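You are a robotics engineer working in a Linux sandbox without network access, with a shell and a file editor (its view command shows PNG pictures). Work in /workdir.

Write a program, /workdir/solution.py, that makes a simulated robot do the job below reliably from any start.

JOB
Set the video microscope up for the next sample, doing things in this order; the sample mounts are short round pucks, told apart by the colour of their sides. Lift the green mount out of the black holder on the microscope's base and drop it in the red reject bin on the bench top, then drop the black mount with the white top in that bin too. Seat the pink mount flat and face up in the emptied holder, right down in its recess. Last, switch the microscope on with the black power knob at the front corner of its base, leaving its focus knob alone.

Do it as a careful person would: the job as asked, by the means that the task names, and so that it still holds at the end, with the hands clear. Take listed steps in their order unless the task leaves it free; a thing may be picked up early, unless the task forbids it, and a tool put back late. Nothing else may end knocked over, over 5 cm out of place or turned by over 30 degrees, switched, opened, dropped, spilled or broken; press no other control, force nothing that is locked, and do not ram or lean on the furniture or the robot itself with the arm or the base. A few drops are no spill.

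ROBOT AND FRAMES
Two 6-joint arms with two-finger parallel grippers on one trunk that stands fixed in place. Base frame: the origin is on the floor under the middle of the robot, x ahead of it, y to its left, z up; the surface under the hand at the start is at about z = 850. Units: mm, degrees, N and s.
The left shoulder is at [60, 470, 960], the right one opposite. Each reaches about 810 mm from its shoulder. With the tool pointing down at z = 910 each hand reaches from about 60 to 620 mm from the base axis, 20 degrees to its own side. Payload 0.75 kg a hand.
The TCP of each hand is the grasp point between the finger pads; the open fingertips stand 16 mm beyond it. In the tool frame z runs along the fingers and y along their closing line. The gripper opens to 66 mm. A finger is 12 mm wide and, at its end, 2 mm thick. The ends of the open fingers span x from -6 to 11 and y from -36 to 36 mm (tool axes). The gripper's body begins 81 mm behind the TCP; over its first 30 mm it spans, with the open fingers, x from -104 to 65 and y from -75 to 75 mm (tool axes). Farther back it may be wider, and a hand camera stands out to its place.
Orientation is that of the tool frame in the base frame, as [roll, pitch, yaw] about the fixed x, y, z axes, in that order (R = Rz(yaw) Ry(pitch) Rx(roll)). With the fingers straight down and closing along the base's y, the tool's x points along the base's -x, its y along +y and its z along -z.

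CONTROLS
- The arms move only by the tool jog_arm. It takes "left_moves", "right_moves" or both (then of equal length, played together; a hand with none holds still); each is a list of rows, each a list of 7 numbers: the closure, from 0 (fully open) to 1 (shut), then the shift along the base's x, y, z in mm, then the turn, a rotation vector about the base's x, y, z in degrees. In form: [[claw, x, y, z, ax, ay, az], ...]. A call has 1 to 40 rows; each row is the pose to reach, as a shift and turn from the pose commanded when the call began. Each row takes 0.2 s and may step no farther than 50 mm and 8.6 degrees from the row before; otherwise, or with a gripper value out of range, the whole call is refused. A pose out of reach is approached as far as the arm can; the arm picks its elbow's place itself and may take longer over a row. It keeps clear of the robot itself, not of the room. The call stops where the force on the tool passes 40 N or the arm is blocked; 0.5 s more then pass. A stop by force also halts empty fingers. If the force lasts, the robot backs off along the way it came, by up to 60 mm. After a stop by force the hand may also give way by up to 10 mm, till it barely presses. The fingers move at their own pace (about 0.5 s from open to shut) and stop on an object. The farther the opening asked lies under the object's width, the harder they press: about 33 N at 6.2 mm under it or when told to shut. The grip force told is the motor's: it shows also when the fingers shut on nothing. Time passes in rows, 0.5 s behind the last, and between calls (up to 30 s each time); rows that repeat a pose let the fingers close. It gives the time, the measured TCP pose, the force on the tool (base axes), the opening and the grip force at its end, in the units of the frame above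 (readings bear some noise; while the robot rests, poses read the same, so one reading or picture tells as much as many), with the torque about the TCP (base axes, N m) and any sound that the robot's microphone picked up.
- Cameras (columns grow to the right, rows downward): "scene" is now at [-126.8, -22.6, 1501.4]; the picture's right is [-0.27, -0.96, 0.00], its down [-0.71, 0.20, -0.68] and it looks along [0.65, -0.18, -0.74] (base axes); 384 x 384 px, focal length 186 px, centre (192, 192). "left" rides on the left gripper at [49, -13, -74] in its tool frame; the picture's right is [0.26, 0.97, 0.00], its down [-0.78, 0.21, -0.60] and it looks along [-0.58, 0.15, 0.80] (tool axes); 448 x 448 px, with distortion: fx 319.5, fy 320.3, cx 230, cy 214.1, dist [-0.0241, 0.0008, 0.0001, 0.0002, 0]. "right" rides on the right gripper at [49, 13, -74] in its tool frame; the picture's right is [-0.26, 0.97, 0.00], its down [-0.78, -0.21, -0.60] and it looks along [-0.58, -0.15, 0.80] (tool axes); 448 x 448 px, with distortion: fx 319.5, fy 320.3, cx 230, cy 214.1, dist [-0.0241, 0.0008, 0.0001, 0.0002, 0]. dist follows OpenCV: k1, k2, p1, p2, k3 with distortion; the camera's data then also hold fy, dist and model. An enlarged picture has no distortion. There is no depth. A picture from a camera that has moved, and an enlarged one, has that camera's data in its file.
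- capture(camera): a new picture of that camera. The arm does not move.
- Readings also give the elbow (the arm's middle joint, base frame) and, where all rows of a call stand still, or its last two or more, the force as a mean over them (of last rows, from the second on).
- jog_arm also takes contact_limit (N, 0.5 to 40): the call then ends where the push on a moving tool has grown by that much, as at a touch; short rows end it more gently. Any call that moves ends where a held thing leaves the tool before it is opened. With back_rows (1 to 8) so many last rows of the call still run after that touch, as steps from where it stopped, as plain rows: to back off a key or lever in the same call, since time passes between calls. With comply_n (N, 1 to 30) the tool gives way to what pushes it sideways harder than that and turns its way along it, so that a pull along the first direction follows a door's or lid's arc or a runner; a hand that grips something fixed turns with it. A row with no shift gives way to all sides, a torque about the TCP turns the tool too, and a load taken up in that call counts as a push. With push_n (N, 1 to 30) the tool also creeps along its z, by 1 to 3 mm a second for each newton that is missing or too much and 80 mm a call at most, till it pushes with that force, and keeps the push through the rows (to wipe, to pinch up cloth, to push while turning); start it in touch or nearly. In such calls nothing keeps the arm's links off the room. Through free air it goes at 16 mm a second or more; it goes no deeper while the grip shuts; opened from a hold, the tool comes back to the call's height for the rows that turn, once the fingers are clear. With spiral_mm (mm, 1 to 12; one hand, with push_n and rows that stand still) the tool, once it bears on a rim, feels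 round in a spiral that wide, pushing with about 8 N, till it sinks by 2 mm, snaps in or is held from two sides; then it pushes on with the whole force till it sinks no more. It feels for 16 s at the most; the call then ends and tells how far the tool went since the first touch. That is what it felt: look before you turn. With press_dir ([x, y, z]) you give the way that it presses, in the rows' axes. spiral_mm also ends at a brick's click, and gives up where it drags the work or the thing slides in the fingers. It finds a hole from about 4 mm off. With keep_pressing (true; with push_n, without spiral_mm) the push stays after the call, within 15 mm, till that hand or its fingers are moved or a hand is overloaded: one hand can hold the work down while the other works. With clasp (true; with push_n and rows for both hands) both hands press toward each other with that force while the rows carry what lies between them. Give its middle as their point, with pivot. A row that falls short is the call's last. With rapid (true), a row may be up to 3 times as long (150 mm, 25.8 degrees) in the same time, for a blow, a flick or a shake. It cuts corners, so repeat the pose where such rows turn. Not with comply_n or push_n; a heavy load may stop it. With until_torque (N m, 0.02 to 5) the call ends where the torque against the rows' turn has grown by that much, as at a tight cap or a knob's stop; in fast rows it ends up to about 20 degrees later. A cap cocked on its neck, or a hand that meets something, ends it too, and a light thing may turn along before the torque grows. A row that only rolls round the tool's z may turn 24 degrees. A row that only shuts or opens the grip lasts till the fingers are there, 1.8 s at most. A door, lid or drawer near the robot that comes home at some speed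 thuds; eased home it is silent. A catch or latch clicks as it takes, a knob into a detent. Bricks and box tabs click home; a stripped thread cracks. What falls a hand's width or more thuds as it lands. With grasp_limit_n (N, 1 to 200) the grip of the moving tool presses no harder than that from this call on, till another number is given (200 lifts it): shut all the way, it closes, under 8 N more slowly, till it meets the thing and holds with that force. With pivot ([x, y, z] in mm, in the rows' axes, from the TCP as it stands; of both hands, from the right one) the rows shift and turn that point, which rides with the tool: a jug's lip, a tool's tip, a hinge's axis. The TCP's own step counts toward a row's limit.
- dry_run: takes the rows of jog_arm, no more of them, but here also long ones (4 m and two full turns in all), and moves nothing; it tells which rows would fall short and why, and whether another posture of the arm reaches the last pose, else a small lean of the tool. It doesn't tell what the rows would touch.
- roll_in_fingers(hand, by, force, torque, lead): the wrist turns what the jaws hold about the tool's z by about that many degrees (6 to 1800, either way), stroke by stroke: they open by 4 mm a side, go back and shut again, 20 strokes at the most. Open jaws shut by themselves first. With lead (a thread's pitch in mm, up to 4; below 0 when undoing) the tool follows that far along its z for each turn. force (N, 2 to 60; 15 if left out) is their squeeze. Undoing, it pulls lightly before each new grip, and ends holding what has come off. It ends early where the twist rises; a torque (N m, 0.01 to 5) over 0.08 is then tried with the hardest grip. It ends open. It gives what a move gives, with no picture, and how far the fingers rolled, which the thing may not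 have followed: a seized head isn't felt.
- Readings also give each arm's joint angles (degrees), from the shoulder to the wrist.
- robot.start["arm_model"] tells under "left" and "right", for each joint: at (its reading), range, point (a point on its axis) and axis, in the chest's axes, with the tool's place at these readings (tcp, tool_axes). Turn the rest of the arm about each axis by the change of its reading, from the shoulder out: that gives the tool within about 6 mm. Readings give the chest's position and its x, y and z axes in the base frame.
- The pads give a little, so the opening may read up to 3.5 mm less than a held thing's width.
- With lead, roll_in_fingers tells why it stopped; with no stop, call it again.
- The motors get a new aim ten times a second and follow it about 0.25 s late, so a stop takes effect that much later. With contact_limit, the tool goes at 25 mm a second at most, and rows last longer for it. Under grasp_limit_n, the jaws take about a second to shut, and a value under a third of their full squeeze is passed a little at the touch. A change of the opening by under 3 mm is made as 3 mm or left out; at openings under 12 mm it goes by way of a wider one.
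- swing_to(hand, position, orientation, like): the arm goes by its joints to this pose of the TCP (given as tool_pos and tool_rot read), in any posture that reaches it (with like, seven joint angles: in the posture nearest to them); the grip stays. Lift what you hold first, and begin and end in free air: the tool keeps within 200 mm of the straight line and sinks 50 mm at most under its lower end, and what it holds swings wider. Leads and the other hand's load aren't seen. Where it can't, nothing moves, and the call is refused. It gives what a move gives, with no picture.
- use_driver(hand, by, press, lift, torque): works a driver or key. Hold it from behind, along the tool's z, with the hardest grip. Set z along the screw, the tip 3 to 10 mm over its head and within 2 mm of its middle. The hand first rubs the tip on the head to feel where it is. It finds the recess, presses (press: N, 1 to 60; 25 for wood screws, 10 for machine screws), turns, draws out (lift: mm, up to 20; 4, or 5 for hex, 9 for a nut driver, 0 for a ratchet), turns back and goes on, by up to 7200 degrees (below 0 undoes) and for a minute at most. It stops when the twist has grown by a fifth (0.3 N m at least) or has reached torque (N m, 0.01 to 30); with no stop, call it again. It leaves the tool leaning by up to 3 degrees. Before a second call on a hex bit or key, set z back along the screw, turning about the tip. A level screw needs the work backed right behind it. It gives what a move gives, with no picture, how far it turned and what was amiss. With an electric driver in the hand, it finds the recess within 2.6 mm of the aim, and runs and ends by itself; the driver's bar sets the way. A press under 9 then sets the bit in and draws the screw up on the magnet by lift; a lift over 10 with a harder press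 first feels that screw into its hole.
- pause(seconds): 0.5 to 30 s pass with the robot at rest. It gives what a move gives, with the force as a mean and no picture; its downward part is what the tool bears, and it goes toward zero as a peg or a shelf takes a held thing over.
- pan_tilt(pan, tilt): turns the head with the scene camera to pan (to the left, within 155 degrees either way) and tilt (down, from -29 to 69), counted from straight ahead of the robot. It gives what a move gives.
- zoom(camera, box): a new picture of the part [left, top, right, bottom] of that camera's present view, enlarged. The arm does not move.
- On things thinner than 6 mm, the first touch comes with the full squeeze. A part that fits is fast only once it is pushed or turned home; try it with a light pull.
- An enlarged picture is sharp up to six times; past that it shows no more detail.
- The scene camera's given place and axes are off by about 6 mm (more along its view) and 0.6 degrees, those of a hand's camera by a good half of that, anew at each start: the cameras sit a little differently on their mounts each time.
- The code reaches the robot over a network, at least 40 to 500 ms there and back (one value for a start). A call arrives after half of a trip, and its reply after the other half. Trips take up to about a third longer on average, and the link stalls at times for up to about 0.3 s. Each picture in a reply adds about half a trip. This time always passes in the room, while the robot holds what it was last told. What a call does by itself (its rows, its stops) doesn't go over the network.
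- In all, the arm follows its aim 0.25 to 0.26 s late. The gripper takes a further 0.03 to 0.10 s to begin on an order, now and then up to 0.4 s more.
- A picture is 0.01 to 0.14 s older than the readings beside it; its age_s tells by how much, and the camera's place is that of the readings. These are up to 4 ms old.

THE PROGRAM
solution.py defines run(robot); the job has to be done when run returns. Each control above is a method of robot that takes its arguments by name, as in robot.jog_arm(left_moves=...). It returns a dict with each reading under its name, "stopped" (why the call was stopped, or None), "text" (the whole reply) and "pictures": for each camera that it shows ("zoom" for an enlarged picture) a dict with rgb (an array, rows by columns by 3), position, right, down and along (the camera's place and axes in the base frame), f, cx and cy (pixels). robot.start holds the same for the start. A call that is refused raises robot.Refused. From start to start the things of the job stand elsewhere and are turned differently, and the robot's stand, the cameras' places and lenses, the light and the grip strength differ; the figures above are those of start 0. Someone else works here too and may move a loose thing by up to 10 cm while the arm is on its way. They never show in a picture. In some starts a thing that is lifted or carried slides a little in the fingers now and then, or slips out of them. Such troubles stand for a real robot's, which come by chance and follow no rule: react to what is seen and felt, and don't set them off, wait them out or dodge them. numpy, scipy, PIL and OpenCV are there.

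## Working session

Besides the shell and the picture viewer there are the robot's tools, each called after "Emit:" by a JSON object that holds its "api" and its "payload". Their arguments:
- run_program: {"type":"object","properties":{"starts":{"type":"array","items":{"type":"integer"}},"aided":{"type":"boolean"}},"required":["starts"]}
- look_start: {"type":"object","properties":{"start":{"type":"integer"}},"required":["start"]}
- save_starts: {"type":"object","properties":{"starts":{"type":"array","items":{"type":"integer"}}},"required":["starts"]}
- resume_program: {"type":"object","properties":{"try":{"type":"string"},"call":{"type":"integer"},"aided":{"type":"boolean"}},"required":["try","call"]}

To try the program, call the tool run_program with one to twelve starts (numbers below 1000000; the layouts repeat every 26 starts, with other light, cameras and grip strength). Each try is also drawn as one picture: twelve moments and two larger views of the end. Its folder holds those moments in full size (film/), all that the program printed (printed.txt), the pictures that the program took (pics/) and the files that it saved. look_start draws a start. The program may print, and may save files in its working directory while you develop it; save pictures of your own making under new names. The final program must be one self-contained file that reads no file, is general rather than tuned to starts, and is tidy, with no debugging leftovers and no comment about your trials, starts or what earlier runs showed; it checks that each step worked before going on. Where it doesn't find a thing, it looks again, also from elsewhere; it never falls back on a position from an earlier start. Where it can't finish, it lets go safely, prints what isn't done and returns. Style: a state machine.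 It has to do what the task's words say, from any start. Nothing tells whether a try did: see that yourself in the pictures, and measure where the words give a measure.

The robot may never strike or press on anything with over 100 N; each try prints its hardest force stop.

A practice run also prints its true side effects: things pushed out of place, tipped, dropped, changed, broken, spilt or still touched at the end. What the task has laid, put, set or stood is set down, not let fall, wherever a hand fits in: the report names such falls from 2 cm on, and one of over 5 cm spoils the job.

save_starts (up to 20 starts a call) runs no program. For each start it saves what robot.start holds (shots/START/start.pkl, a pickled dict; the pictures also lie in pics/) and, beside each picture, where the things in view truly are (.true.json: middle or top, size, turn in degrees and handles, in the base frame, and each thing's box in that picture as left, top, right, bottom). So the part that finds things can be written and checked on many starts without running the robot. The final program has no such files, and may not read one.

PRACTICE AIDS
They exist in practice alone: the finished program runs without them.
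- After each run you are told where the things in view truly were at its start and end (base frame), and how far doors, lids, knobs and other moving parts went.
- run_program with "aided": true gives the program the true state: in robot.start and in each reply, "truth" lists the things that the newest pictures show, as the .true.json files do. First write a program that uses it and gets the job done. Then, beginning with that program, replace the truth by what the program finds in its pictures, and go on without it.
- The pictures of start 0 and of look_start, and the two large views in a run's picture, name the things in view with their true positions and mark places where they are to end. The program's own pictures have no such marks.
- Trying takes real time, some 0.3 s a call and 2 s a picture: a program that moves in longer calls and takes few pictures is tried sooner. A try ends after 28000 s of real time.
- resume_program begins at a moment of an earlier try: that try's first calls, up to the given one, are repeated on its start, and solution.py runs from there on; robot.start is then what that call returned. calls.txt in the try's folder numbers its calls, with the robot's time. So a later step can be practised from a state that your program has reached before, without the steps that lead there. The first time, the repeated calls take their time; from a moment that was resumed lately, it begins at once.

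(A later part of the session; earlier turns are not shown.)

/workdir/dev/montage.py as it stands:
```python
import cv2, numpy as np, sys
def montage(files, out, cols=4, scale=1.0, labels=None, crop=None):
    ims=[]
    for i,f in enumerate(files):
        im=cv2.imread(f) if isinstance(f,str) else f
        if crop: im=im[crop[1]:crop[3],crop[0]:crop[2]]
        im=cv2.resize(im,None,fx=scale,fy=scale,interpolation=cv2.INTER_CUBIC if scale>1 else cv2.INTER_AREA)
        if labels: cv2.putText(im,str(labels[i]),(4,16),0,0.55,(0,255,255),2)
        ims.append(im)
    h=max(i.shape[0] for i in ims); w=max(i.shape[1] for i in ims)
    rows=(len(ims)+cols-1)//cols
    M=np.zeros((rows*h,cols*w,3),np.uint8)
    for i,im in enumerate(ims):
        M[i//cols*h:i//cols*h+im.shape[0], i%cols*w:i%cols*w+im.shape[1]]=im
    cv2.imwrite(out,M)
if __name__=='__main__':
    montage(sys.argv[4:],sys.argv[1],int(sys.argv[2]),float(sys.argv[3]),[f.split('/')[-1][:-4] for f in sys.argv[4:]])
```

```bash
cd /workdir/dev; cat t45.py; cat v.py; wc -l src/*
```

```text
# montage of the last bin-check picture (cropped to the bin) and the seat check of each try
exec(open('/workdir/dev/v.py').read())
import re
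ims=[];lab=[]
def crop(v,pts,size=200):
    px=v.project(pts); lo=np.clip(px.min(0),0,447); hi=np.clip(px.max(0),0,447); c=(lo+hi)/2; h=min(max((hi-lo).max()/2,40),224)
    c=np.clip(c,h,448-h); a=(c-h).astype(int); b=(c+h).astype(int)
    im=(np.clip(v.rgb[a[1]:b[1],a[0]:b[0],::-1]*.85,0,1)**.65*255).astype(np.uint8)
    return cv2.resize(im,(size,size),interpolation=cv2.INTER_AREA)
for d in sorted(glob.glob(f'/workdir/runs/{sys.argv[1]}_*'),key=lambda d:int(d.split('start')[1])):
    txt=open(d+'/log.txt').read(); L=looks(d.split('/')[-1])
    for n in re.findall(r'inbin#(\d+)',txt)[-1:]:
        v,B,h=view_of(*L[int(n)]); ims.append(crop(v,B.bin.corners)); lab.append(d.split('start')[1])
    for n in re.findall(r'seated#(\d+)',txt)[-1:]:
        v,B,h=view_of(*L[int(n)]); ims.append(crop(v,apply(B.scope.at,box((-32,32),(-32,32),(35,70))))); lab.append('')
montage(ims,'m.png',6,labels=lab)
import sys, pickle, json, glob
sys.path.insert(0,'/workdir/dev')
for f in sorted(glob.glob('/workdir/dev/src/[1-9]*.py')): exec(compile(open(f).read(),f,'exec'))
from montage import montage
np.set_printoptions(precision=1,suppress=True,linewidth=200)
def loadpic(f):
    j=json.load(open(f[:-4]+'.json')); j={k:(np.array(v) if isinstance(v,list) else v) for k,v in j.items()}
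    j['rgb']=cv2.imread(f)[:,:,::-1].copy(); return j
def draw(v,bodies,s=2,edges=True,wire=False,gamma=0.8):
    im=cv2.resize((np.clip(v.rgb[:,:,::-1]*.85,0,1)**gamma*255).astype(np.uint8),None,fx=s,fy=s,interpolation=cv2.INTER_CUBIC)
    P=lambda u:tuple(np.round((np.clip(u,-3000,3000)+.5)*s-.5).astype(int).tolist())
    for b in bodies:
        for so in b.solids:
            pts,n=v.outline(b,so,[] if wire else bodies)
            if not len(pts): continue
            ok=np.zeros(len(pts),bool)
            if edges and so.colour:
                f,px=v.find_edges(pts,n,so,2); ok=f&(np.linalg.norm(px-v.project(pts),axis=1)<1.5)
            for u,o in zip(v.project(pts),ok): cv2.circle(im,P(u),1,(0,255,0) if o else ((0,0,255) if so.colour else (255,200,0)),-1)
    return im
def bench_of(rec):
    B=Bench(None,[]); B.scope=Body(microscope_solids(),rec['scope']); B.neighbours=Body(neighbour_solids(),B.scope.at)
    B.knob=Body(knob_solids(np.eye(4),'power'),rec['knob']); B.bin=None if rec['bin'] is None else Body(bin_solids(),rec['bin'])
    B.mounts={c:Mount(c,a) for c,a in rec['mounts'].items()}
    for m in B.mounts.values():
        if abs(m.place[2]-862.5)<.3 or abs(m.place[2]-903.5)<.3: m.at=shifted(m.at,(0,0,.5))
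    return B
def looks(run):
    d=(glob.glob(f'/workdir/runs/{run}')+sorted(glob.glob(f'/workdir/runs/{run}*')))[0]
    files=[f for f in sorted(glob.glob(d+'/pics/*.png')) if f[-8:] in ('left.png','ight.png') and '/000_' not in f]
    out={}
    for f,rec in zip(files,pickle.load(open(d+'/looks.pkl','rb'))):
        out[rec['n']]=(f,rec)
    return out
def view_of(f,rec):
    v=View(loadpic(f)); v.at=rec['at']; v.riders=[Body(finger_solids(rec['opening']),inverse(rec['camera']))]
    held=None
    if rec['held']:
        held=Mount(rec['held'][0],rec['at']@inverse(rec['camera'])@rec['held'][1])
    return v,bench_of(rec),held
def show(run,ns,cols=4,s=1.0):
    L=looks(run); ims=[]
    for n in ns:
        v,B,held=view_of(*L[n]); ims.append(draw(v,B.bodies()+[held]*bool(held),s))
    montage(ims,'/workdir/dev/m.png',cols,labels=ns)
    8 src/00_head.py
  157 src/10_geom.py
  133 src/20_models.py
  296 src/30_vision.py
  252 src/40_arm.py
  352 src/50_bench.py
  388 src/60_plan.py
  402 src/70_job.py
 1988 total
```

```bash
cd /workdir/dev; cat src/70_job.py
```

```text
# ------------------------------------------------------------------------------------------
# The job
# ------------------------------------------------------------------------------------------

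STEPS = (("green", "bin", "the green mount is not in the reject bin"),
         ("black", "bin", "the black mount is not in the reject bin"),
         ("pink", "holder", "the pink mount is not seated in the holder"),
         (None, "knob", "the microscope is not switched on"))
MOST_TROUBLES, MOST_PLANS = 8, 16       # for one step
DIRECT_COST = 17.0                      # above this, setting a mount down on the way is weighed too


class State(Enum):
    SURVEY = auto()
    CALIBRATE = auto()
    LOOK = auto()
    PLAN = auto()
    PICK = auto()
    CARRY = auto()
    DROP = auto()
    CHECK_BIN = auto()
    SET_DOWN = auto()
    SEAT = auto()
    SWITCH_ON = auto()
    RECOVER = auto()
    FINISH = auto()
    GIVE_UP = auto()
    END = auto()


class Job:
    def __init__(self, robot):
        self.mishaps = (Trouble, robot.Refused, np.linalg.LinAlgError, cv2.error)
        self.arms = [Arm(robot, side) for side in ("left", "right")]
        self.bench = Bench(robot, self.arms)
        self.planner = Planner(self.bench, self.arms)
        self.step = self.troubles = self.plans = 0
        self.route = None
        self.origin = None          # where the mount in hand was taken from
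        self.dropped = False        # whether the present step's mount has been let go in the bin

    @property
    def colour(self):
        return STEPS[self.step][0]

    @property
    def goal(self):
        return STEPS[self.step][1]

    def run(self):
        state = State.SURVEY
        while state is not State.END:
            try:
                state = getattr(self, state.name.lower())()
            except self.mishaps as trouble:
                print(f"{state.name}: {trouble}")
                self.troubles += 1
                state = State.RECOVER if self.troubles < MOST_TROUBLES else State.GIVE_UP

    def step_done(self):
        self.step += 1
        self.troubles = self.plans = 0
        self.dropped = False
        return State.LOOK if self.step < len(STEPS) else State.FINISH

    # Moves that several states share

    def travel(self, arm, goal):
        legs = self.planner.way(arm, goal)
        if legs is None:
            raise Trouble(f"no clear way for the {arm.side} arm")
        for leg in legs:
            arm.run(leg, 22.0 if arm.held else 36.0)

    def park(self, but=None):
        for arm in self.arms:
            place = pose((290, -560 * arm.sign, 1180), tool_axes(-20 * arm.sign, 0))
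            if arm is not but and norm(arm.at[:3, 3] - place[:3, 3]) > 50:
                self.travel(arm, place)

    def view_from(self, option):
        self.park(but=option.arm)
        self.travel(option.arm, option.at)
        return self.bench.look(option.arm)

    def view_of(self, point, arms, tilt, distance):
        """The picture of the point from the hand that is best placed for it; None if none is."""
        option = cheapest(self.planner.viewpoint(arm, point, tilt, distance) for arm in arms)
        return option and self.view_from(option)

    def free_spots(self):
        """Bare places on the bench before the microscope, the most handy first."""
        bench = self.bench
        view = bench.scene_view(bench.spot(-220, -60), 300)
        spots = [bench.spot(x, y) for y in (-100, -40, -160, 20, -220, 80, -280) for x in (-250, -200)]
        return [spot for spot in spots if bench.is_bare(view, spot, 42) and not bench.in_bin(spot, 55)
                and all(norm((other.place - spot)[:2]) > 70 for other in bench.mounts.values())]

    def lower(self, arm, plan_put, tolerance):
        """Brings the held mount down to rest, looking on the way, and lets go of it; False if there is no
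        room. plan_put gives the put for the mount as it now lies in the fingers."""
        put = plan_put(arm.held)
        if put is None:
            return False
        *way_in, ahead = self.planner.way_out(put.at)
        self.travel(arm, ahead)
        way_in, feelers = [inverse(put.at) @ at for at in way_in], [0.0, -2.5, 2.5]
        lowered, slack = False, 0.0
        while feelers:
            self.bench.look(arm)
            put = (plan_put(arm.held, azimuths=[put.azimuth])
                   or plan_put(arm.held, azimuths=put.azimuth + np.array([-10, -5, 5, 10])))
            if put is None:
                return False
            goal = shifted(put.at, feelers[0] * rot_z(put.azimuth)[:, 0])
            miss = goal[:3, 3] - arm.at[:3, 3]
            if way_in:
                arm.go(goal @ way_in.pop(), 8.0, 2.0)
            elif lowered and miss[2] > -3:
                break
            elif lowered:       # it has come to rest on the holder's rim
                arm.go(lifted(arm.at, 6), 4.0, tries=1)
                lowered, slack, feelers = False, 0.0, feelers[1:]
            elif norm(miss[:2]) < tolerance + slack:
                arm.go(lifted(goal, -1.5), 3.0, tries=1)
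                lowered = True
            else:
                arm.go(lifted(goal, 10), 4.0, tolerance, tries=1)
                slack += 0.3 * tolerance
        else:
            raise Trouble(f"the {arm.held.colour} mount does not go down")
        self.bench.mounts[self.colour] = self.bench.rested(arm.held.posed(arm.at @ arm.held.at))
        arm.held = None
        arm.set_opening(put.opening)
        return True

    def draw_back(self, arm):
        """Draws the hand back from whatever it is near."""
        if self.planner.gap(arm, arm.joints, arm.opening, arm.held) < TRAVEL_GAP:
            arm.go(lifted(backed(arm.at, 50), 5 * bool(arm.held)), 12.0, tries=1)

    def withdraw(self, arm):
        arm.held = None
        arm.set_opening(max(arm.opening, 48))
        self.draw_back(arm)

    # States

    def survey(self):
        self.park()
        if not self.bench.find_microscope():
            raise Trouble("the microscope with the green mount is not to be seen")
        self.bench.scan(("black", "pink", "blue"))
        return State.CALIBRATE

    def calibrate(self):
        """Each hand looks at the microscope from a few poses, to learn how its readings are off."""
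        for arm in self.arms:
            if not arm.calibrated:
                arm.set_opening(FULL_OPENING)
                views = [self.view_of(self.bench.spot(*point), [arm], tilt, distance) for point, tilt, distance
                         in (((-110, -30, 35), 8, 230), ((-30, -30, 50), 30, 200), ((20, -10, 100), 54, 220))]
                arm.calibrated = sum(view.anchored for view in views if view) >= 2
                if not arm.calibrated:
                    raise Trouble(f"the {arm.side} hand's camera does not make out the microscope")
        return State.LOOK

    def look(self):
        """Finds where the things of the present step are now, from ever more places if need be."""
        bench, colour = self.bench, self.colour
        self.park()
        if colour is None:
            pink = bench.notice_mount(bench.scene_view(bench.spot(0, 0, HOLDER_TOP), 150), "pink")
            if pink is None or bench.in_holder(pink.place):     # the lens may hide the holder
                return State.SWITCH_ON
            self.step -= 1
            raise Trouble("the pink mount is no longer in the holder")
        if bench.bin:
            bench.notice_bin(bench.scene_view(bench.bin.place + 40 * UP, 230))
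        last = bench.mounts.get(colour)
        if not (last and bench.notice_mount(bench.scene_view(last.place, 150), colour)):
            bench.scan([colour])
        for x, y in SEARCH_SPOTS:
            if colour in bench.mounts and bench.bin:
                break
            if view := self.view_of(bench.spot(x, y), self.arms, 0, 250):
                if not bench.bin:
                    bench.notice_bin(view)
                bench.notice_mount(view, colour)
        if not bench.bin:
            raise Trouble("the red bin is not to be seen")
        return State.PLAN if colour in bench.mounts else State.CHECK_BIN if self.goal == "bin" else State.RECOVER

    def plan(self):
        mount = self.bench.mounts[self.colour]
        if self.goal == "bin" and self.bench.in_bin(mount.place):
            return State.CHECK_BIN
        self.plans += 1
        if self.plans > MOST_PLANS:
            return State.GIVE_UP
        self.route = self.planner.direct(mount, self.goal)
        if self.route is None or self.route.cost > DIRECT_COST:
            self.park()
            relay = self.planner.relay(mount, self.goal, self.free_spots())
            self.route = cheapest([self.route, relay])
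        if self.route is None:
            raise Trouble(f"no arm finds room to take the {self.colour} mount")
        return State.PICK

    def pick(self):
        arm, grip, colour, bench = self.route.arm, self.route, self.colour, self.bench
        self.park(but=arm)
        arm.set_opening(grip.opening)
        self.travel(arm, backed(grip.at, HOVER))
        if self.goal == "holder" and bench.in_holder(grip.at[:3, 3]) and bench.is_seated(bench.look(arm), colour):
            return self.step_done()
        distance = HOVER
        for _ in range(8):
            mount = bench.look_for(arm, colour, around=distance == HOVER)
            if mount is None:
                bench.mounts.pop(colour)
                raise Trouble(f"the {colour} mount is no longer there")
            fresh = self.planner.regrip(grip, mount)
            if fresh is None or norm(step_between(fresh.at, grip.at)) > 25:
                arm.go(backed(arm.at, HOVER - distance), 20.0, tries=1)
                return State.PLAN
            grip = fresh
            miss = apply(inverse(backed(grip.at, distance)), arm.at[:3, 3])
            if distance == 0 and norm(miss) < 3:
                break
            if norm(miss[:2]) < 3 + distance / 10:
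                distance = 30.0 if distance == HOVER else 0.0
            arm.go(backed(grip.at, distance), 12.0, 2.0)
        else:
            raise Trouble(f"the hand does not come to rest round the {colour} mount")
        arm.set_opening(0)
        if not -4.5 < arm.opening - HOLDING < 4.5 + abs(grip.side) / 3:
            raise Trouble(f"the fingers did not close on the {colour} mount")
        arm.held = mount.posed(inverse(arm.at) @ mount.at)
        arm.held.at[1, 3] = 0.0
        self.origin = mount.place - mount.depth * UP
        del bench.mounts[colour]
        way_out = self.planner.way_out(arm.at)
        arm.go(way_out[0], 6.0)
        arm.go(way_out[-1], 14.0, tries=1)
        return State.CARRY

    def carry(self):
        """Makes sure of the mount in the fingers, and sends it on."""
        arm = self.route.arm
        if self.bench.look(arm).held_score < 0.4:
            print(f"the hand camera does not show the {self.colour} mount well; the fingers feel it")
        return {"bin": State.DROP, "holder": State.SEAT, "bench": State.SET_DOWN}[self.route.goal]

    def drop(self):
        arm, bench = self.route.arm, self.bench
        for _ in range(4):
            drop, planned_for = self.planner.drop(arm, arm.held), bench.bin.at
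            if drop is None:
                return State.SET_DOWN
            above = lifted(drop.at, OVER_BIN - drop.height)
            if not bench.in_bin(arm.at[:3, 3]) and (level := self.planner.level_like(arm, above)):
                self.travel(arm, level.at)
            self.travel(arm, above)
            view = bench.look(arm)
            seen = bench.notice_bin(bench.scene_view(bench.bin.place, 260))
            if not seen and view.likeness(bench.bin, [bench.scope])[0] < 0.75:
                self.park()
                bench.scan([])
            elif norm(step_between(planned_for, bench.bin.at)) < 8:
                break
        else:
            raise Trouble("the bin is not found at one place")
        arm.go(drop.at, 14.0)
        arm.held, self.dropped = None, True
        arm.set_opening(50)
        arm.go(above, 20.0, tries=1)
        return State.CHECK_BIN

    def check_bin(self):
        """Looks for the mount in the bin, each time from where most of what is unseen shows."""
        bench, colour = self.bench, self.colour
        unseen = bench.bin_floor(12)
        for _ in range(3):
            option = cheapest(self.planner.bin_viewpoint(arm, unseen) for arm in self.arms)
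            if option is None:
                break
            view = self.view_from(option)
            if bench.notice_in_bin(view, colour):
                bench.mounts.pop(colour, None)
                return self.step_done()
            unseen = unseen[~view.visible(unseen, [bench.bin], 3.0)]
            if len(unseen) < 12:
                break
        if self.dropped:
            self.park()
            bench.scan([colour])
            if colour not in bench.mounts or bench.in_bin(bench.mounts[colour].place):
                print(f"The {colour} mount was let go in the bin and lies nowhere else, though it is not seen there.")
                bench.mounts.pop(colour, None)
                return self.step_done()
            self.dropped = False
        raise Trouble(f"the {colour} mount is not to be seen in the bin")

    def set_down(self):
        """Sets the mount down as planned, or else wherever and however there is room for it."""
        arm, spots = self.route.arm, self.free_spots() + [self.origin]
        faces = (UP, None, -UP) if self.goal == "holder" else (UP, -UP, None)
        rests = [(self.route.face, self.route.spot)] if self.route.goal == "bench" else []
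        rests += [(face, spot + height * UP) for height, face, spot in product((0, 8), faces, spots)]
        for face, spot in rests:
            if self.lower(arm, partial(self.planner.put, arm, foot=spot, face=face), 3.0):
                arm.go(backed(arm.at, HOVER), 14.0, tries=1)
                if self.bench.look_for(arm, self.colour) is None:
                    raise Trouble(f"the {self.colour} mount is not where it was set down")
                return State.PLAN
        raise Trouble(f"no place to set the {self.colour} mount down")

    def seat(self):
        arm, bench = self.route.arm, self.bench
        if not self.lower(arm, partial(self.planner.seat, arm), 1.0):
            self.draw_back(arm)
            return State.SET_DOWN
        arm.go(backed(arm.at, 35), 8.0, tries=1)
        seated = bench.is_seated(bench.look(arm), self.colour)
        arm.go(backed(arm.at, HOVER - 35), 14.0, tries=1)
        if not (seated or bench.is_seated(bench.look(arm), self.colour)):
            raise Trouble(f"the {self.colour} mount does not sit flat in the recess")
        return self.step_done()

    def switch_on(self):
        bench = self.bench
        turning = cheapest(self.planner.knob_turn(arm) for arm in self.arms)
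        if turning is None:
            raise Trouble("no arm finds room to turn the power knob")
        arm = turning.arm
        arm.set_opening(KNOB_OPENING)
        self.travel(arm, lifted(turning.at, 50))
        planned_for = bench.knob.yaw
        bench.notice_knob(bench.look(arm))
        if abs(wrapped(bench.knob.yaw - planned_for)) > 14:
            raise Trouble("the power knob stands at another angle than was thought")
        for _ in range(3):
            arm.go(lifted(turning.at, 20), 6.0, tries=1)
            bench.look(arm)
            if norm((turning.at - arm.at)[:2, 3]) < 1.5:
                break
        arm.go(turning.at, 5.0, 4.0, tries=2)
        path = [arm.joints_for(at) for at in turning.poses]
        if not is_smooth([arm.joints, *path]):
            raise Trouble(f"the {arm.side} wrist cannot make the turn")
        arm.set_opening(0)
        if not 3 < arm.opening < 19:
            raise Trouble("the fingers did not close on the power knob's bar")
        arm.follow(path, 14.0)      # the knob's stop may end the turn
        arm.set_opening(KNOB_OPENING)
        arm.go(lifted(arm.at, 50), 10.0, 10.0)
        if not bench.is_switched_on(bench.look(arm)):
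            self.park()
            if not bench.is_switched_on(bench.scene_view(bench.knob.place, 60)):
                raise Trouble("the power knob does not point at its on mark")
        return self.step_done()

    def recover(self):
        for arm in self.arms:
            arm.rest()
            if arm.held and arm.opening > MOUNT_HEIGHT - 6:
                self.draw_back(arm)
                return State.CARRY if self.troubles % 3 else State.SET_DOWN
            self.withdraw(arm)
        if self.step == len(STEPS):
            return State.FINISH
        if self.bench.scope is None:
            return State.SURVEY
        return State.LOOK if all(arm.calibrated for arm in self.arms) else State.CALIBRATE

    def finish(self):
        self.park()
        print("The job is done.")
        return State.END

    def give_up(self):
        """Sets down what is held and clears the hands, each as far as it can still be done."""
        def attempt(action, *arguments):
            try:
                action(*arguments)
            except self.mishaps as trouble:
                print(f"GIVE_UP: {trouble}")

        for _ in range(3):
            if any(arm.held for arm in self.arms):
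                attempt(self.set_down)
        for arm in self.arms:
            attempt(self.withdraw, arm)
        attempt(self.park)
        undone = [step[2] for step in STEPS[self.step:]] or ["the hands are not parked"]
        print(f"Not done: {'; '.join(undone)}.")
        return State.END


def run(robot):
    Job(robot).run()
```

```bash
cd /workdir/dev; cat src/50_bench.py
```

```text
# ------------------------------------------------------------------------------------------
# The bench: where its things are, as the cameras show them
# ------------------------------------------------------------------------------------------

HEAD_POSES = ((0, 45), (-30, 45), (30, 45), (0, 28))
TILES = ((-170, 130), (-190, -130), (-130, -390))      # from the holder; they cover the work area
SEARCH_SPOTS = ((-260, -80), (-240, -330), (-100, -340), (-260, 130), (-130, -100), (-130, 120))
AS_EXPECTED = 0.08          # in doubt, a mount is taken to lie as it did before, or else to stand face up
Sighting = namedtuple("Sighting", "rank score mount clear")
UNSEEN = Sighting(0.0, 0.0, None, False)


def best_sighting(sightings):
    return max([UNSEEN, *sightings], key=lambda sighting: sighting.rank)


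class Bench:
    def __init__(self, robot, arms):
        self.robot, self.arms = robot, arms
        self.scope = self.knob = self.bin = self.neighbours = None
        self.mounts = {}                # those that are known to stand free, by colour
        self.pile = []                  # where mounts lie in the bin, in its frame
        self.overview = None
        self.scene_fix = np.eye(4)      # how the scene camera truly sits

    def bodies(self, but=None):
        found = (self.scope, self.knob, self.bin, *self.mounts.values())
        return [body for body in found if body is not None and body is not but]

    def spot(self, x, y, z=0.0):
        return apply(self.scope.at, (x, y, z))

    def in_bin(self, point, margin=0.0):
        return self.bin is not None and within(self.bin.local(point), BIN_XS, BIN_YS, margin)

    def in_holder(self, point):
        return norm(self.scope.local(point)[:2]) < RECESS_HALF

    def is_open(self, point):
        """Whether the point is in the work area, where a hand can get."""
        local = self.scope.local(point)
        return within(local, (BENCH_FRONT, 130), (-620, 400)) and all(
            solid.distance(local[None])[0] > 0 for solid in self.neighbours.solids)

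    def levels(self, point):
        """The heights on which a mount may rest there."""
        local, heights = self.scope.local(point), []
        if norm(local[:2]) < 32:
            heights.append(RECESS_FLOOR if norm(local[:2]) < 8 else HOLDER_TOP)
        elif within(local, BASE_XS, BASE_YS, 3):
            heights.append(BASE_TOP)
        if not within(local, BASE_XS, BASE_YS, 3):
            heights.append(3.0 if self.in_bin(point) else 0.0)
        return BENCH_Z + np.array(heights)

    def rested(self, mount):
        """The mount as it comes to rest from about that pose."""
        axes = rot_z(bearing(mount.axis)) @ rot_y(90 if mount.lying else 180 * (mount.axis[2] < 0))
        level = min(self.levels(mount.place), key=lambda height: abs(mount.place[2] - mount.depth - height))
        return mount.posed(pose((*mount.place[:2], level + mount.posed(pose(axes=axes)).depth), axes))

    # The scene camera

    def turn_head(self, pan, tilt):
        self.robot.pan_tilt(pan=pan, tilt=tilt)
        self.robot.pause(seconds=0.5)
        self.overview = View(self.robot.capture(camera="scene")["pictures"]["scene"])

    def zoom(self, pixel, half):
        half = min(max(half, 32), self.overview.size.min() / 2)
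        u, v = np.clip(pixel, half, self.overview.size - half)
        area = [float(edge) for edge in (u - half, v - half, u + half, v + half)]
        view = View(self.robot.zoom(camera="scene", box=area)["pictures"]["zoom"])
        view.at = view.at @ self.scene_fix
        view.riders = [Body(arm.solids(), inverse(view.at)) for arm in self.arms]
        return view

    def scene_view(self, point, radius):
        return self.zoom(self.overview.project(point), radius * self.overview.scale(point))

    def find_microscope(self):
        """Finds the microscope by the green mount in its holder, and sets the scene camera by it."""
        for head in HEAD_POSES:
            self.turn_head(*head)
            wide = self.zoom(self.overview.size / 2, 0.7 * self.overview.focal[0])
            for patch in wide.patches("green", 9)[:3]:
                place = wide.on_level(patch.mean(axis=0), BENCH_Z + RECESS_FLOOR + MOUNT_HEIGHT / 2)
                if place is not None and self.fit_microscope(self.scene_view(place + (0, -60, 50), 230), place):
                    return True
        return False

    def fit_microscope(self, view, near):
        green, given = Mount("green", pose(near)), view.at
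        for patch in view.patches("green", 20)[:1]:
            view.centre_on(green, [], patch)
        for yaw in (0, 8, -8, 16, -16, 24, -24, 32, -32):
            view.at = given
            scope = Body(microscope_solids(), pose((*green.place[:2], BENCH_Z), rot_z(yaw)))
            free = {scope: spread(20, 20, 0, 0, 0, 3), view: spread(6, 6, 8, 0.6, 0.6, 0.6)}
            if view.fit([scope], [green], free, (16, 12, 8, 5, 3, 2)).share > 0.6:
                self.scope, self.scene_fix = scope, inverse(given) @ view.at
                self.neighbours = Body(neighbour_solids(), scope.at)
                self.knob = Body(knob_solids(np.eye(4), "power"), scope.at @ pose(POWER_KNOB, rot_z(KNOB_OFF)))
                self.notice_knob(view)
                self.notice_mount(view, "green")
                return True
        return False

    def scan(self, colours):
        """Looks over the whole work area for the bin and the mounts of those colours."""
        for colour in colours:
            self.mounts.pop(colour, None)
        views = [self.scene_view(self.spot(x, y), 240) for x, y in TILES]
        for view in reversed(views):
            if self.notice_bin(view):
                break
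        for colour in colours:
            if (found := self.search(views, colour)).score > 0.5:
                self.mounts[colour] = found.mount

    def is_bare(self, view, point, radius):
        """Whether the picture shows nothing but light bench top around the point."""
        ring = np.vstack([cylinder(r, (0,), sides=16) for r in np.linspace(5, radius, 5)]) + point
        colours = view.colours_at(view.project(ring)[None])[0]
        plain = (colours.min(axis=1) > 0.5) & (np.ptp(colours, axis=1) < 0.13)
        return bool(np.mean(plain & view.shows(ring)) > 0.96)

    # Finding things in any picture

    def notice_knob(self, view):
        """Measures how the power knob is turned; None if the picture does not tell."""
        best, angle = 0.55, None
        for guess in np.arange(-90, 90, 22.5):
            knob = Body(self.knob.solids, self.scope.at @ pose(POWER_KNOB, rot_z(guess)))
            view.fit([knob], self.bodies(self.knob), {knob: spread(1.5, 1.5, 0.5, 0, 0, 12)}, (6, 3, 2))
            score, sight = view.likeness(knob, self.bodies(self.knob))
            if score > best and sight > 0.6:
                best, angle = score, (knob.yaw - self.scope.yaw + 90) % 180 - 90
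        if angle is not None:
            self.knob.at = self.scope.at @ pose(POWER_KNOB, rot_z(angle))
        return angle

    def is_switched_on(self, view):
        angle = self.notice_knob(view)
        return angle is not None and abs(angle - KNOB_ON) < 10

    def notice_bin(self, view):
        """Finds the bin where it was, or else by its red patch; False if the picture does not show it."""
        others = [body for body in self.bodies(self.bin) if not self.in_bin(body.place)]
        solids = self.bin.solids if self.bin else bin_solids()

        def settled(body):
            reach = np.clip(12 * view.scale(body.place), 8, 20)
            match = view.fit([body], others, {body: spread(15, 15, 2, 0, 0, 8)}, (reach, reach / 2, 4, 3))
            body.at = pose((*body.place[:2], BENCH_Z), rot_z(body.yaw))
            score, sight = view.likeness(body, others)
            return score * (sight > 0.3) * (view.shows(body.corners).mean() > 0.6), body

        known = self.bin and settled(Body(solids, self.bin.at))
        found = [known] if known else []
        if not known or known[0] < 0.85:
            patches = view.patches("red", 300)
            place = view.on_level(np.vstack(patches).mean(axis=0), BENCH_Z + 50) if patches else None
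            if place is not None:
                guesses = [Body(solids, pose(place - 50 * UP, rot_z(yaw))) for yaw in range(0, 360, 15)]
                for guess in guesses:
                    view.centre_on(guess, others, np.vstack(patches))
                guesses.sort(key=lambda guess: -view.likeness(guess, others)[0])
                found += [settled(guess) for guess in guesses[:5]]
        score, body = max(found, key=lambda pair: pair[0] + 0.05 * (pair is known), default=(0, None))
        if score > 0.78:
            self.bin = body
        return score > 0.78

    def settle(self, view, mount, known=False):
        """Fits a guessed mount to the picture. The score tells how well its colours are then shown; the
        rank, by which guesses are compared, also counts its outline and its specimen."""
        last = self.mounts.get(mount.colour)
        others = self.bodies(last)
        free = {mount: spread(8, 8, 0.5, 0, 0, 15 * mount.lying)}
        reach = np.clip(6 * view.scale(mount.place), 4, 16)
        match = view.fit([mount], others, free, (reach, reach / 2, 2))
        score, sight = view.likeness(mount, others)
        score *= min(1.0, sight / 0.45)
        if mount.colour == "black":     # much else is black, so its outline has to match as well
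            score *= min(1.0, match.share / (0.2 if known else 0.55))
        specimen = self.notice_specimen(view, mount, others) if mount.colour == "pink" else None
        as_expected = mount.axis @ (last.axis if last else UP) > 0.85
        rank = score * (0.75 + 0.25 * match.share + 0.12 * bool(specimen) + AS_EXPECTED * as_expected)
        return Sighting(rank, score, mount, score > 0.85 and match.share > 0.45 and as_expected)

    @staticmethod
    def notice_specimen(view, mount, others):
        """Whether the end toward the camera bears the specimen; None if the picture does not tell. The
        mount is turned end for end if that shows it to be so."""
        toward = view.place - mount.place
        slant = mount.axis @ toward / norm(toward)
        end = np.sign(slant) * MOUNT_HEIGHT / 2
        points = apply(mount.at, np.vstack([cylinder(radius, (end,), sides=12) for radius in (1.5, 3.5, 12)]))
        if abs(slant) < 0.3 or not view.visible(points, others).all():
            return None
        middle, ring = np.split(view.colours_at(view.project(points)[None])[0], [24])
        if has_colour("pink", ring, loosely=True).mean() < 0.7:
            return None
        plain = np.median(ring, axis=0)
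        specimen = bool(np.linalg.norm(middle - plain, axis=1).mean() > 0.14 * norm(plain))
        if specimen != (slant > 0):
            mount.at = mount.at @ pose(axes=rot_y(180))
        return specimen

    def search(self, views, colour, near=None):
        """The best sighting of that mount anywhere in the pictures, or at the place of the mount near."""
        lying = [rot_z(yaw) @ rot_y(90) for yaw in range(0, 360 if colour in TWO_TONED else 180, 30)]
        others, best = self.bodies(self.mounts.get(colour)), UNSEEN
        for family in ([np.eye(3)], [rot_y(180)] * (colour in TWO_TONED) + lying):
            guesses = []
            for view, axes in product(views, family):
                sample = Mount(colour, pose(axes=axes))
                found = [guess for patch in view.patches(colour, 12)[:14]
                         for guess in self.guesses(view, sample, patch, others)]
                if near:
                    found.append(sample.posed(pose(near.place + (sample.depth - near.depth) * UP, axes)))
                guesses += [(view.likeness(guess, others)[0], view, guess) for guess in found]
            guesses.sort(key=lambda entry: -entry[0])
            best = best_sighting([best, *(self.settle(view, guess) for _, view, guess in guesses[:4])])
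            if colour == "blue" or (best.clear and best.mount.axis[2] > 0.9):
                break
        return best

    def guesses(self, view, sample, patch, others):
        """Mounts turned like the sample that would rest on something and show as that patch."""
        found = []
        for level in BENCH_Z + np.array([0.0, BASE_TOP, RECESS_FLOOR]):
            place = view.on_level(patch.mean(axis=0), level + sample.depth)
            if place is None or not self.is_open(place):
                continue
            if not 0.08 < len(patch) / (view.scale(place) ** 2 * 4 * MOUNT_RADIUS ** 2) < 1.8:
                continue
            knobs = [self.knob.place, self.spot(*FOCUS_KNOB), self.spot(*CAPTURE_BUTTON)]
            if min(norm(np.cross(knob + 8 * UP - view.place, view.ray(patch.mean(axis=0)))) for knob in knobs) < 12:
                continue
            mount = sample.posed(pose(place, sample.at[:3, :3]))
            view.centre_on(mount, others, patch)
            if not (self.is_open(mount.place) and view.shows(mount.place, 12 * view.scale(mount.place))):
                continue
            for height in self.levels(mount.place):
                if abs(height - level) < 4:
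                    found.append(mount.posed(pose((*mount.place[:2], height + mount.depth), mount.at[:3, :3])))
        return found

    def notice_mount(self, view, colour):
        """Finds the mount where it was, or else anywhere in the picture; None if it is not shown."""
        last = self.mounts.get(colour)
        found = self.settle(view, last.posed(last.at), known=True) if last else UNSEEN
        if not (found.clear and found.mount.axis[2] > 0.9):
            found = best_sighting([found, self.search([view], colour, found.mount if found.score > 0.3 else None)])
        if found.score < 0.55:
            return None
        self.mounts[colour] = found.mount
        return found.mount

    # The hand cameras

    def look(self, arm):
        """A picture of the hand camera. What it shows of the microscope corrects the arm's pose."""
        view = arm.take_view()
        if arm.held:
            self.notice_held(arm, view)
        believed, doubt = view.at, arm.camera_doubt()
        for searching in (False, True):
            begin_at = view.turned_onto(self.scope) if searching else None
            match = view.fit([self.scope, self.knob], self.bodies(), {view: doubt}, (12, 8, 5, 3, 2), begin_at)
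            view.anchored = match.share > 0.6 and match.hits > 40 and match.surprise < 7
            if view.anchored:
                arm.learn(view.at, match.doubts[view])
                break
            view.at = believed
            if match.expected < 80:
                break
        return view

    def notice_held(self, arm, view):
        """Measures how the mount lies in the fingers: much as before, unless it is seen to have slid."""
        axes = arm.at[:3, :3]
        frame = np.kron(np.eye(2), axes)
        found = []
        for shift in (None, (0, 0, 0), (6, 0, 3), (0, 0, 8), (-5, 0, 0), (10, 0, 8)):
            doubt = spread(6, 0.7, 6, 1, 14, 1) if shift else spread(1.5, 0.7, 1.5, 0.4, 0.4, 0.4)
            mount = arm.held.posed(shifted(arm.at @ arm.held.at, axes @ (shift or (0, 0, 0))))
            match = view.fit([mount], [self.scope], {mount: frame @ doubt @ frame.T}, (18, 12, 6, 3, 2)[not shift:])
            found.append((0.7 * view.likeness(mount, [self.scope])[0] + 0.3 * match.share - 0.07 * bool(shift), mount))
            if found[-1][0] > 0.86:
                break
        view.held_score, mount = max(found, key=lambda pair: pair[0])
        if view.held_score > 0.55:
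            arm.held = mount.posed(inverse(arm.at) @ mount.at)
        view.riders.append(arm.held.posed(inverse(arm.camera) @ arm.held.at))

    def bin_floor(self, step=2):
        """A grid of points over the inside of the bin, about as high as the mounts that lie there."""
        return apply(self.bin.at, box(np.arange(-97, 84, step), np.arange(-63, 64, step), (16,)))

    def notice_in_bin(self, view, colour):
        """Whether the picture shows that mount in the bin: a broad patch, dark or not red, where none lay before."""
        points = self.bin_floor()
        seen = view.visible(points, [self.bin], 2.0)
        colours = view.colours_at(view.project(points)[None])[0]
        foreign = (colours[:, 0] < 1.25 * colours[:, 1] + 0.04) & (colours[:, 1] > 0.07)
        light = np.float32(colours[:, 0] * (seen & ~foreign)).reshape(-1, 64)
        around = cv2.morphologyEx(light, cv2.MORPH_CLOSE, np.ones((25, 25), np.uint8)).ravel()
        covered = np.uint8(seen & (foreign | (colours[:, 0] < 0.5 * around))).reshape(-1, 64)
        covered = cv2.morphologyEx(covered, cv2.MORPH_CLOSE, np.ones((3, 3), np.uint8))
        disc = cv2.getStructuringElement(cv2.MORPH_ELLIPSE, (9, 9))
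        covered = cv2.morphologyEx(covered, cv2.MORPH_OPEN, disc, borderValue=0).ravel() > 0
        local, green = self.bin.local(points), seen & has_colour("green", colours)
        earlier = self.pile + ([np.median(local[green], axis=0)] if colour != "green" and green.sum() > 8 else [])
        for place in earlier:
            covered &= np.linalg.norm(local - place, axis=1) > 36
        if 100 < covered.sum() < 950:
            self.pile.append(np.median(local[covered], axis=0))
            return True
        return False

    def is_seated(self, view, colour):
        """Whether the picture shows the mount face up, with the outline that it has right down in the recess."""
        mount = self.notice_mount(view, colour)
        if not (mount and view.anchored and self.in_holder(mount.place) and mount.axis[2] > 0):
            return False
        seated, others = mount.posed(pose(self.spot(0, 0, RECESS_FLOOR + MOUNT_HEIGHT / 2))), self.bodies(mount)
        match = view.fit([seated], others, {seated: spread(3, 3, 0.3, 0, 0, 0)}, (8, 5, 3, 2))
        off_middle = np.abs(self.scope.local(seated.place)[:2]).max()
        return match.share > 0.75 and view.likeness(seated, others)[0] > 0.89 and off_middle < 4.5

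    def look_for(self, arm, colour, around=False):
        """Finds the mount with the hand camera; that it rests on its support corrects the arm's pose.
        With around, the other things in the picture are found anew, too."""
        view = self.look(arm)
        if around:
            self.notice_bin(self.scene_view(self.bin.place + 40 * UP, 230))
            for other in list(self.mounts.values()):
                if other.colour != colour and view.visible(other.place[None], [])[0]:
                    self.notice_mount(view, other.colour)
        mount = self.notice_mount(view, colour)
        if mount and abs(mount.axis[2]) > 0.99:
            seen = mount.posed(mount.at)
            free = {view: arm.camera_doubt(), seen: spread(8, 8, 0.5, 0.3, 0.3, 0)}
            match = view.fit([seen], self.bodies(mount), free, (4, 3, 2))
            if match.share > 0.5 and match.surprise < 6:
                arm.learn(view.at, match.doubts[view])
                mount.at = pose(seen.place, mount.at[:3, :3])
        return mount
```

```bash
cd /workdir; tail -90 runs/026_start1207/calls.txt | cut -c1-220; cat dev/montage.py
```

```text
163 302.6 s jog_arm
164 306.9 s jog_arm
165 308.3 s pause
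166 308.6 s capture
167 313.5 s jog_arm
168 313.9 s zoom
169 314.5 s zoom
170 316.5 s jog_arm
171 322.3 s jog_arm
172 323.6 s pause
173 323.9 s capture
174 324.5 s zoom
175 327.2 s jog_arm
176 328.4 s jog_arm
177 329.8 s pause
178 330.1 s capture
179 332.4 s jog_arm
180 333.7 s pause
181 334.1 s capture
182 336.2 s jog_arm
183 337.9 s jog_arm
184 339.1 s jog_arm
185 340.9 s jog_arm
186 342.3 s pause
187 342.7 s capture
188 348.0 s jog_arm
189 349.3 s pause
190 349.7 s capture
191 352.7 s jog_arm
192 354.0 s jog_arm
193 355.2 s jog_arm
194 356.6 s pause
195 356.9 s capture
196 359.7 s jog_arm
197 361.2 s jog_arm
198 362.6 s jog_arm
199 363.9 s pause
200 364.3 s capture
201 365.8 s jog_arm
202 367.2 s pause
203 367.5 s capture
204 369.5 s jog_arm
205 370.9 s pause
206 371.3 s capture
207 373.4 s jog_arm
208 375.9 s jog_arm
209 377.2 s pause
210 377.6 s capture
211 380.1 s jog_arm
212 385.2 s jog_arm
213 385.6 s zoom
214 388.0 s jog_arm
215 392.8 s jog_arm
216 394.1 s pause
217 394.5 s capture
218 396.2 s pause
219 398.1 s jog_arm
220 399.5 s pause
221 401.2 s jog_arm
222 405.9 s jog_arm
223 406.2 s zoom
224 409.1 s jog_arm
225 413.9 s jog_arm
226 415.9 s jog_arm
227 417.3 s pause
228 417.6 s capture
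229 419.4 s pause
230 421.2 s jog_arm
231 422.6 s pause
232 424.2 s jog_arm
233 426.1 s jog_arm
234 430.8 s jog_arm
235 431.2 s zoom
236 433.7 s jog_arm
237 438.6 s jog_arm
238 440.0 s pause
239 440.3 s capture
240 442.8 s jog_arm
241 444.1 s pause
242 444.5 s capture
243 446.7 s jog_arm
244 448.6 s jog_arm
245 456.8 s jog_arm
246 459.5 s jog_arm
247 461.3 s jog_arm
248 463.8 s jog_arm
249 465.1 s pause
250 465.4 s capture
251 470.7 s jog_arm
252 471.0 s zoom
import cv2, numpy as np, sys
def montage(files, out, cols=4, scale=1.0, labels=None, crop=None):
    ims=[]
    for i,f in enumerate(files):
        im=cv2.imread(f) if isinstance(f,str) else f
        if crop: im=im[crop[1]:crop[3],crop[0]:crop[2]]
        im=cv2.resize(im,None,fx=scale,fy=scale,interpolation=cv2.INTER_CUBIC if scale>1 else cv2.INTER_AREA)
        if labels: cv2.putText(im,str(labels[i]),(4,16),0,0.55,(0,255,255),2)
        ims.append(im)
    h=max(i.shape[0] for i in ims); w=max(i.shape[1] for i in ims)
    rows=(len(ims)+cols-1)//cols
    M=np.zeros((rows*h,cols*w,3),np.uint8)
    for i,im in enumerate(ims):
        M[i//cols*h:i//cols*h+im.shape[0], i%cols*w:i%cols*w+im.shape[1]]=im
    cv2.imwrite(out,M)
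if __name__=='__main__':
    montage(sys.argv[4:],sys.argv[1],int(sys.argv[2]),float(sys.argv[3]),[f.split('/')[-1][:-4] for f in sys.argv[4:]])
```

```bash
cd /workdir; ls runs/026_start1207/pics/*.png | xargs -n1 basename | tr '\n' ' '; cd dev; python3 montage.py m.png 5 0.7 $(ls ../runs/026_start1207/pics/*.png | tail -15)
```

```text
000_left.png 000_right.png 000_scene.png 006_scene.png 007_zoom.png 008_zoom.png 009_zoom.png 010_zoom.png 011_zoom.png 017_left.png 020_left.png 025_left.png 032_right.png 036_right.png 040_right.png 043_zoom.png 044_zoom.png 045_zoom.png 051_left.png 052_zoom.png 058_left.png 064_left.png 071_left.png 072_zoom.png 076_left.png 079_left.png 083_left.png 088_left.png 095_right.png 096_zoom.png 100_right.png 104_right.png 112_right.png 117_right.png 118_zoom.png 125_right.png 128_zoom.png 129_zoom.png 130_zoom.png 135_left.png 136_zoom.png 142_left.png 145_left.png 151_left.png 152_zoom.png 155_left.png 159_left.png 162_left.png 166_left.png 173_right.png 174_zoom.png 178_right.png 182_right.png 188_right.png 193_right.png 194_zoom.png 200_right.png 203_zoom.png 204_zoom.png 208_left.png 209_zoom.png 213_left.png 217_left.png 223_left.png 227_left.png 232_left.png 237_left.png 241_left.png 244_left.png 248_left.png 251_zoom.png 256_left.png 262_zoom.png 268_left.png 276_zoom.png 280_left.png 283_left.png 292_left.png 294_zoom.png 
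```

View /workdir/dev/m.png

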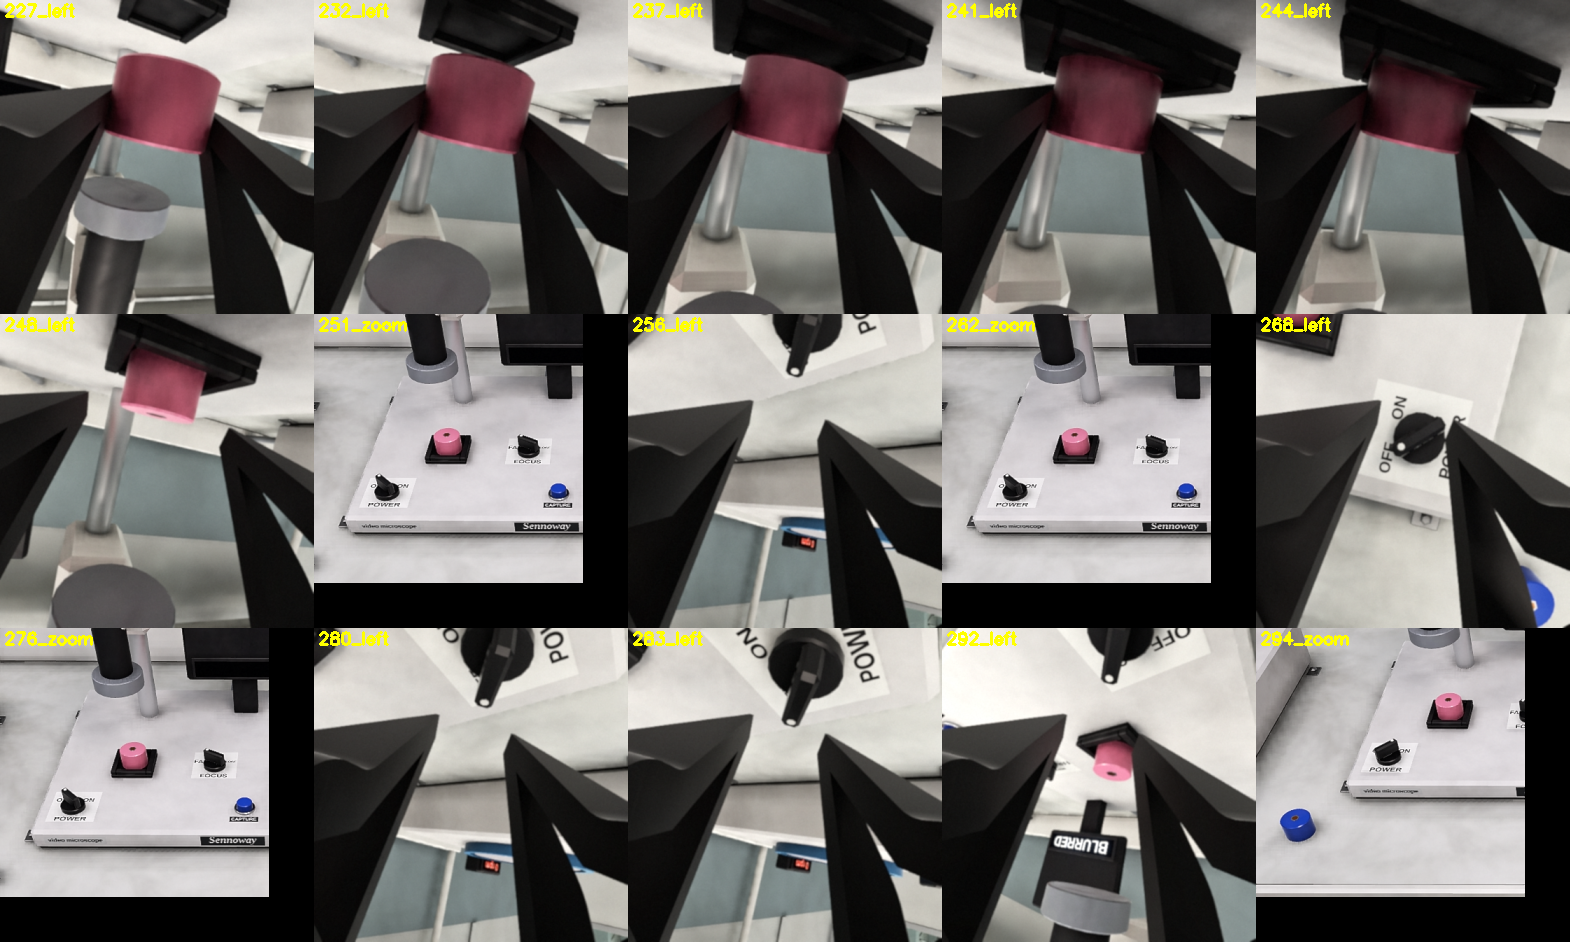

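```bash
cd /workdir/dev; cat > t60.py <<'P'
# montage from the final program's own pictures: last hand picture with much red; last scene zoom with pink in the holder
import cv2,glob,sys,numpy as np
from montage import montage
ims=[];lab=[]
def bright(im): return (np.clip(im/255.,0,1)**.7*255).astype(np.uint8)
for d in sorted(glob.glob(f'/workdir/runs/{sys.argv[1]}_*'),key=lambda d:int(d.split('start')[1])):
    fs=sorted(glob.glob(d+'/pics/*.png'))
    zs=[f for f in fs if 'zoom' in f]
    hand=[f for f in fs if f[-8:] in('left.png','ight.png') and '/000_' not in f]
    def red(f):
        im=cv2.imread(f).astype(float); b,g,r=im[...,0],im[...,1],im[...,2]
        return ((r>1.8*g+10)&(r>1.8*b+10)&(b<1.25*g+6)).mean()
    reds=[f for f in hand if red(f)>0.10]
    f=reds[-1]; ims.append(cv2.resize(bright(cv2.imread(f)),(260,260),interpolation=cv2.INTER_AREA)); lab.append(d.split('start')[1]+' '+f.split('/')[-1][:3])
    def pink(f):
        im=cv2.imread(f).astype(float); b,g,r=im[...,0],im[...,1],im[...,2]
        return ((r>1.25*g+10)&(b>g+12)&(r>b+20)).mean()
    f=[f for f in zs if pink(f)>0.001][-1]; ims.append(cv2.resize(cv2.imread(f),(260,260),interpolation=cv2.INTER_AREA)); lab.append(f.split('/')[-1][:3])
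montage(ims,'m.png',6,labels=lab)
P
python3 t60.py 026
```

```text
(no output)
```

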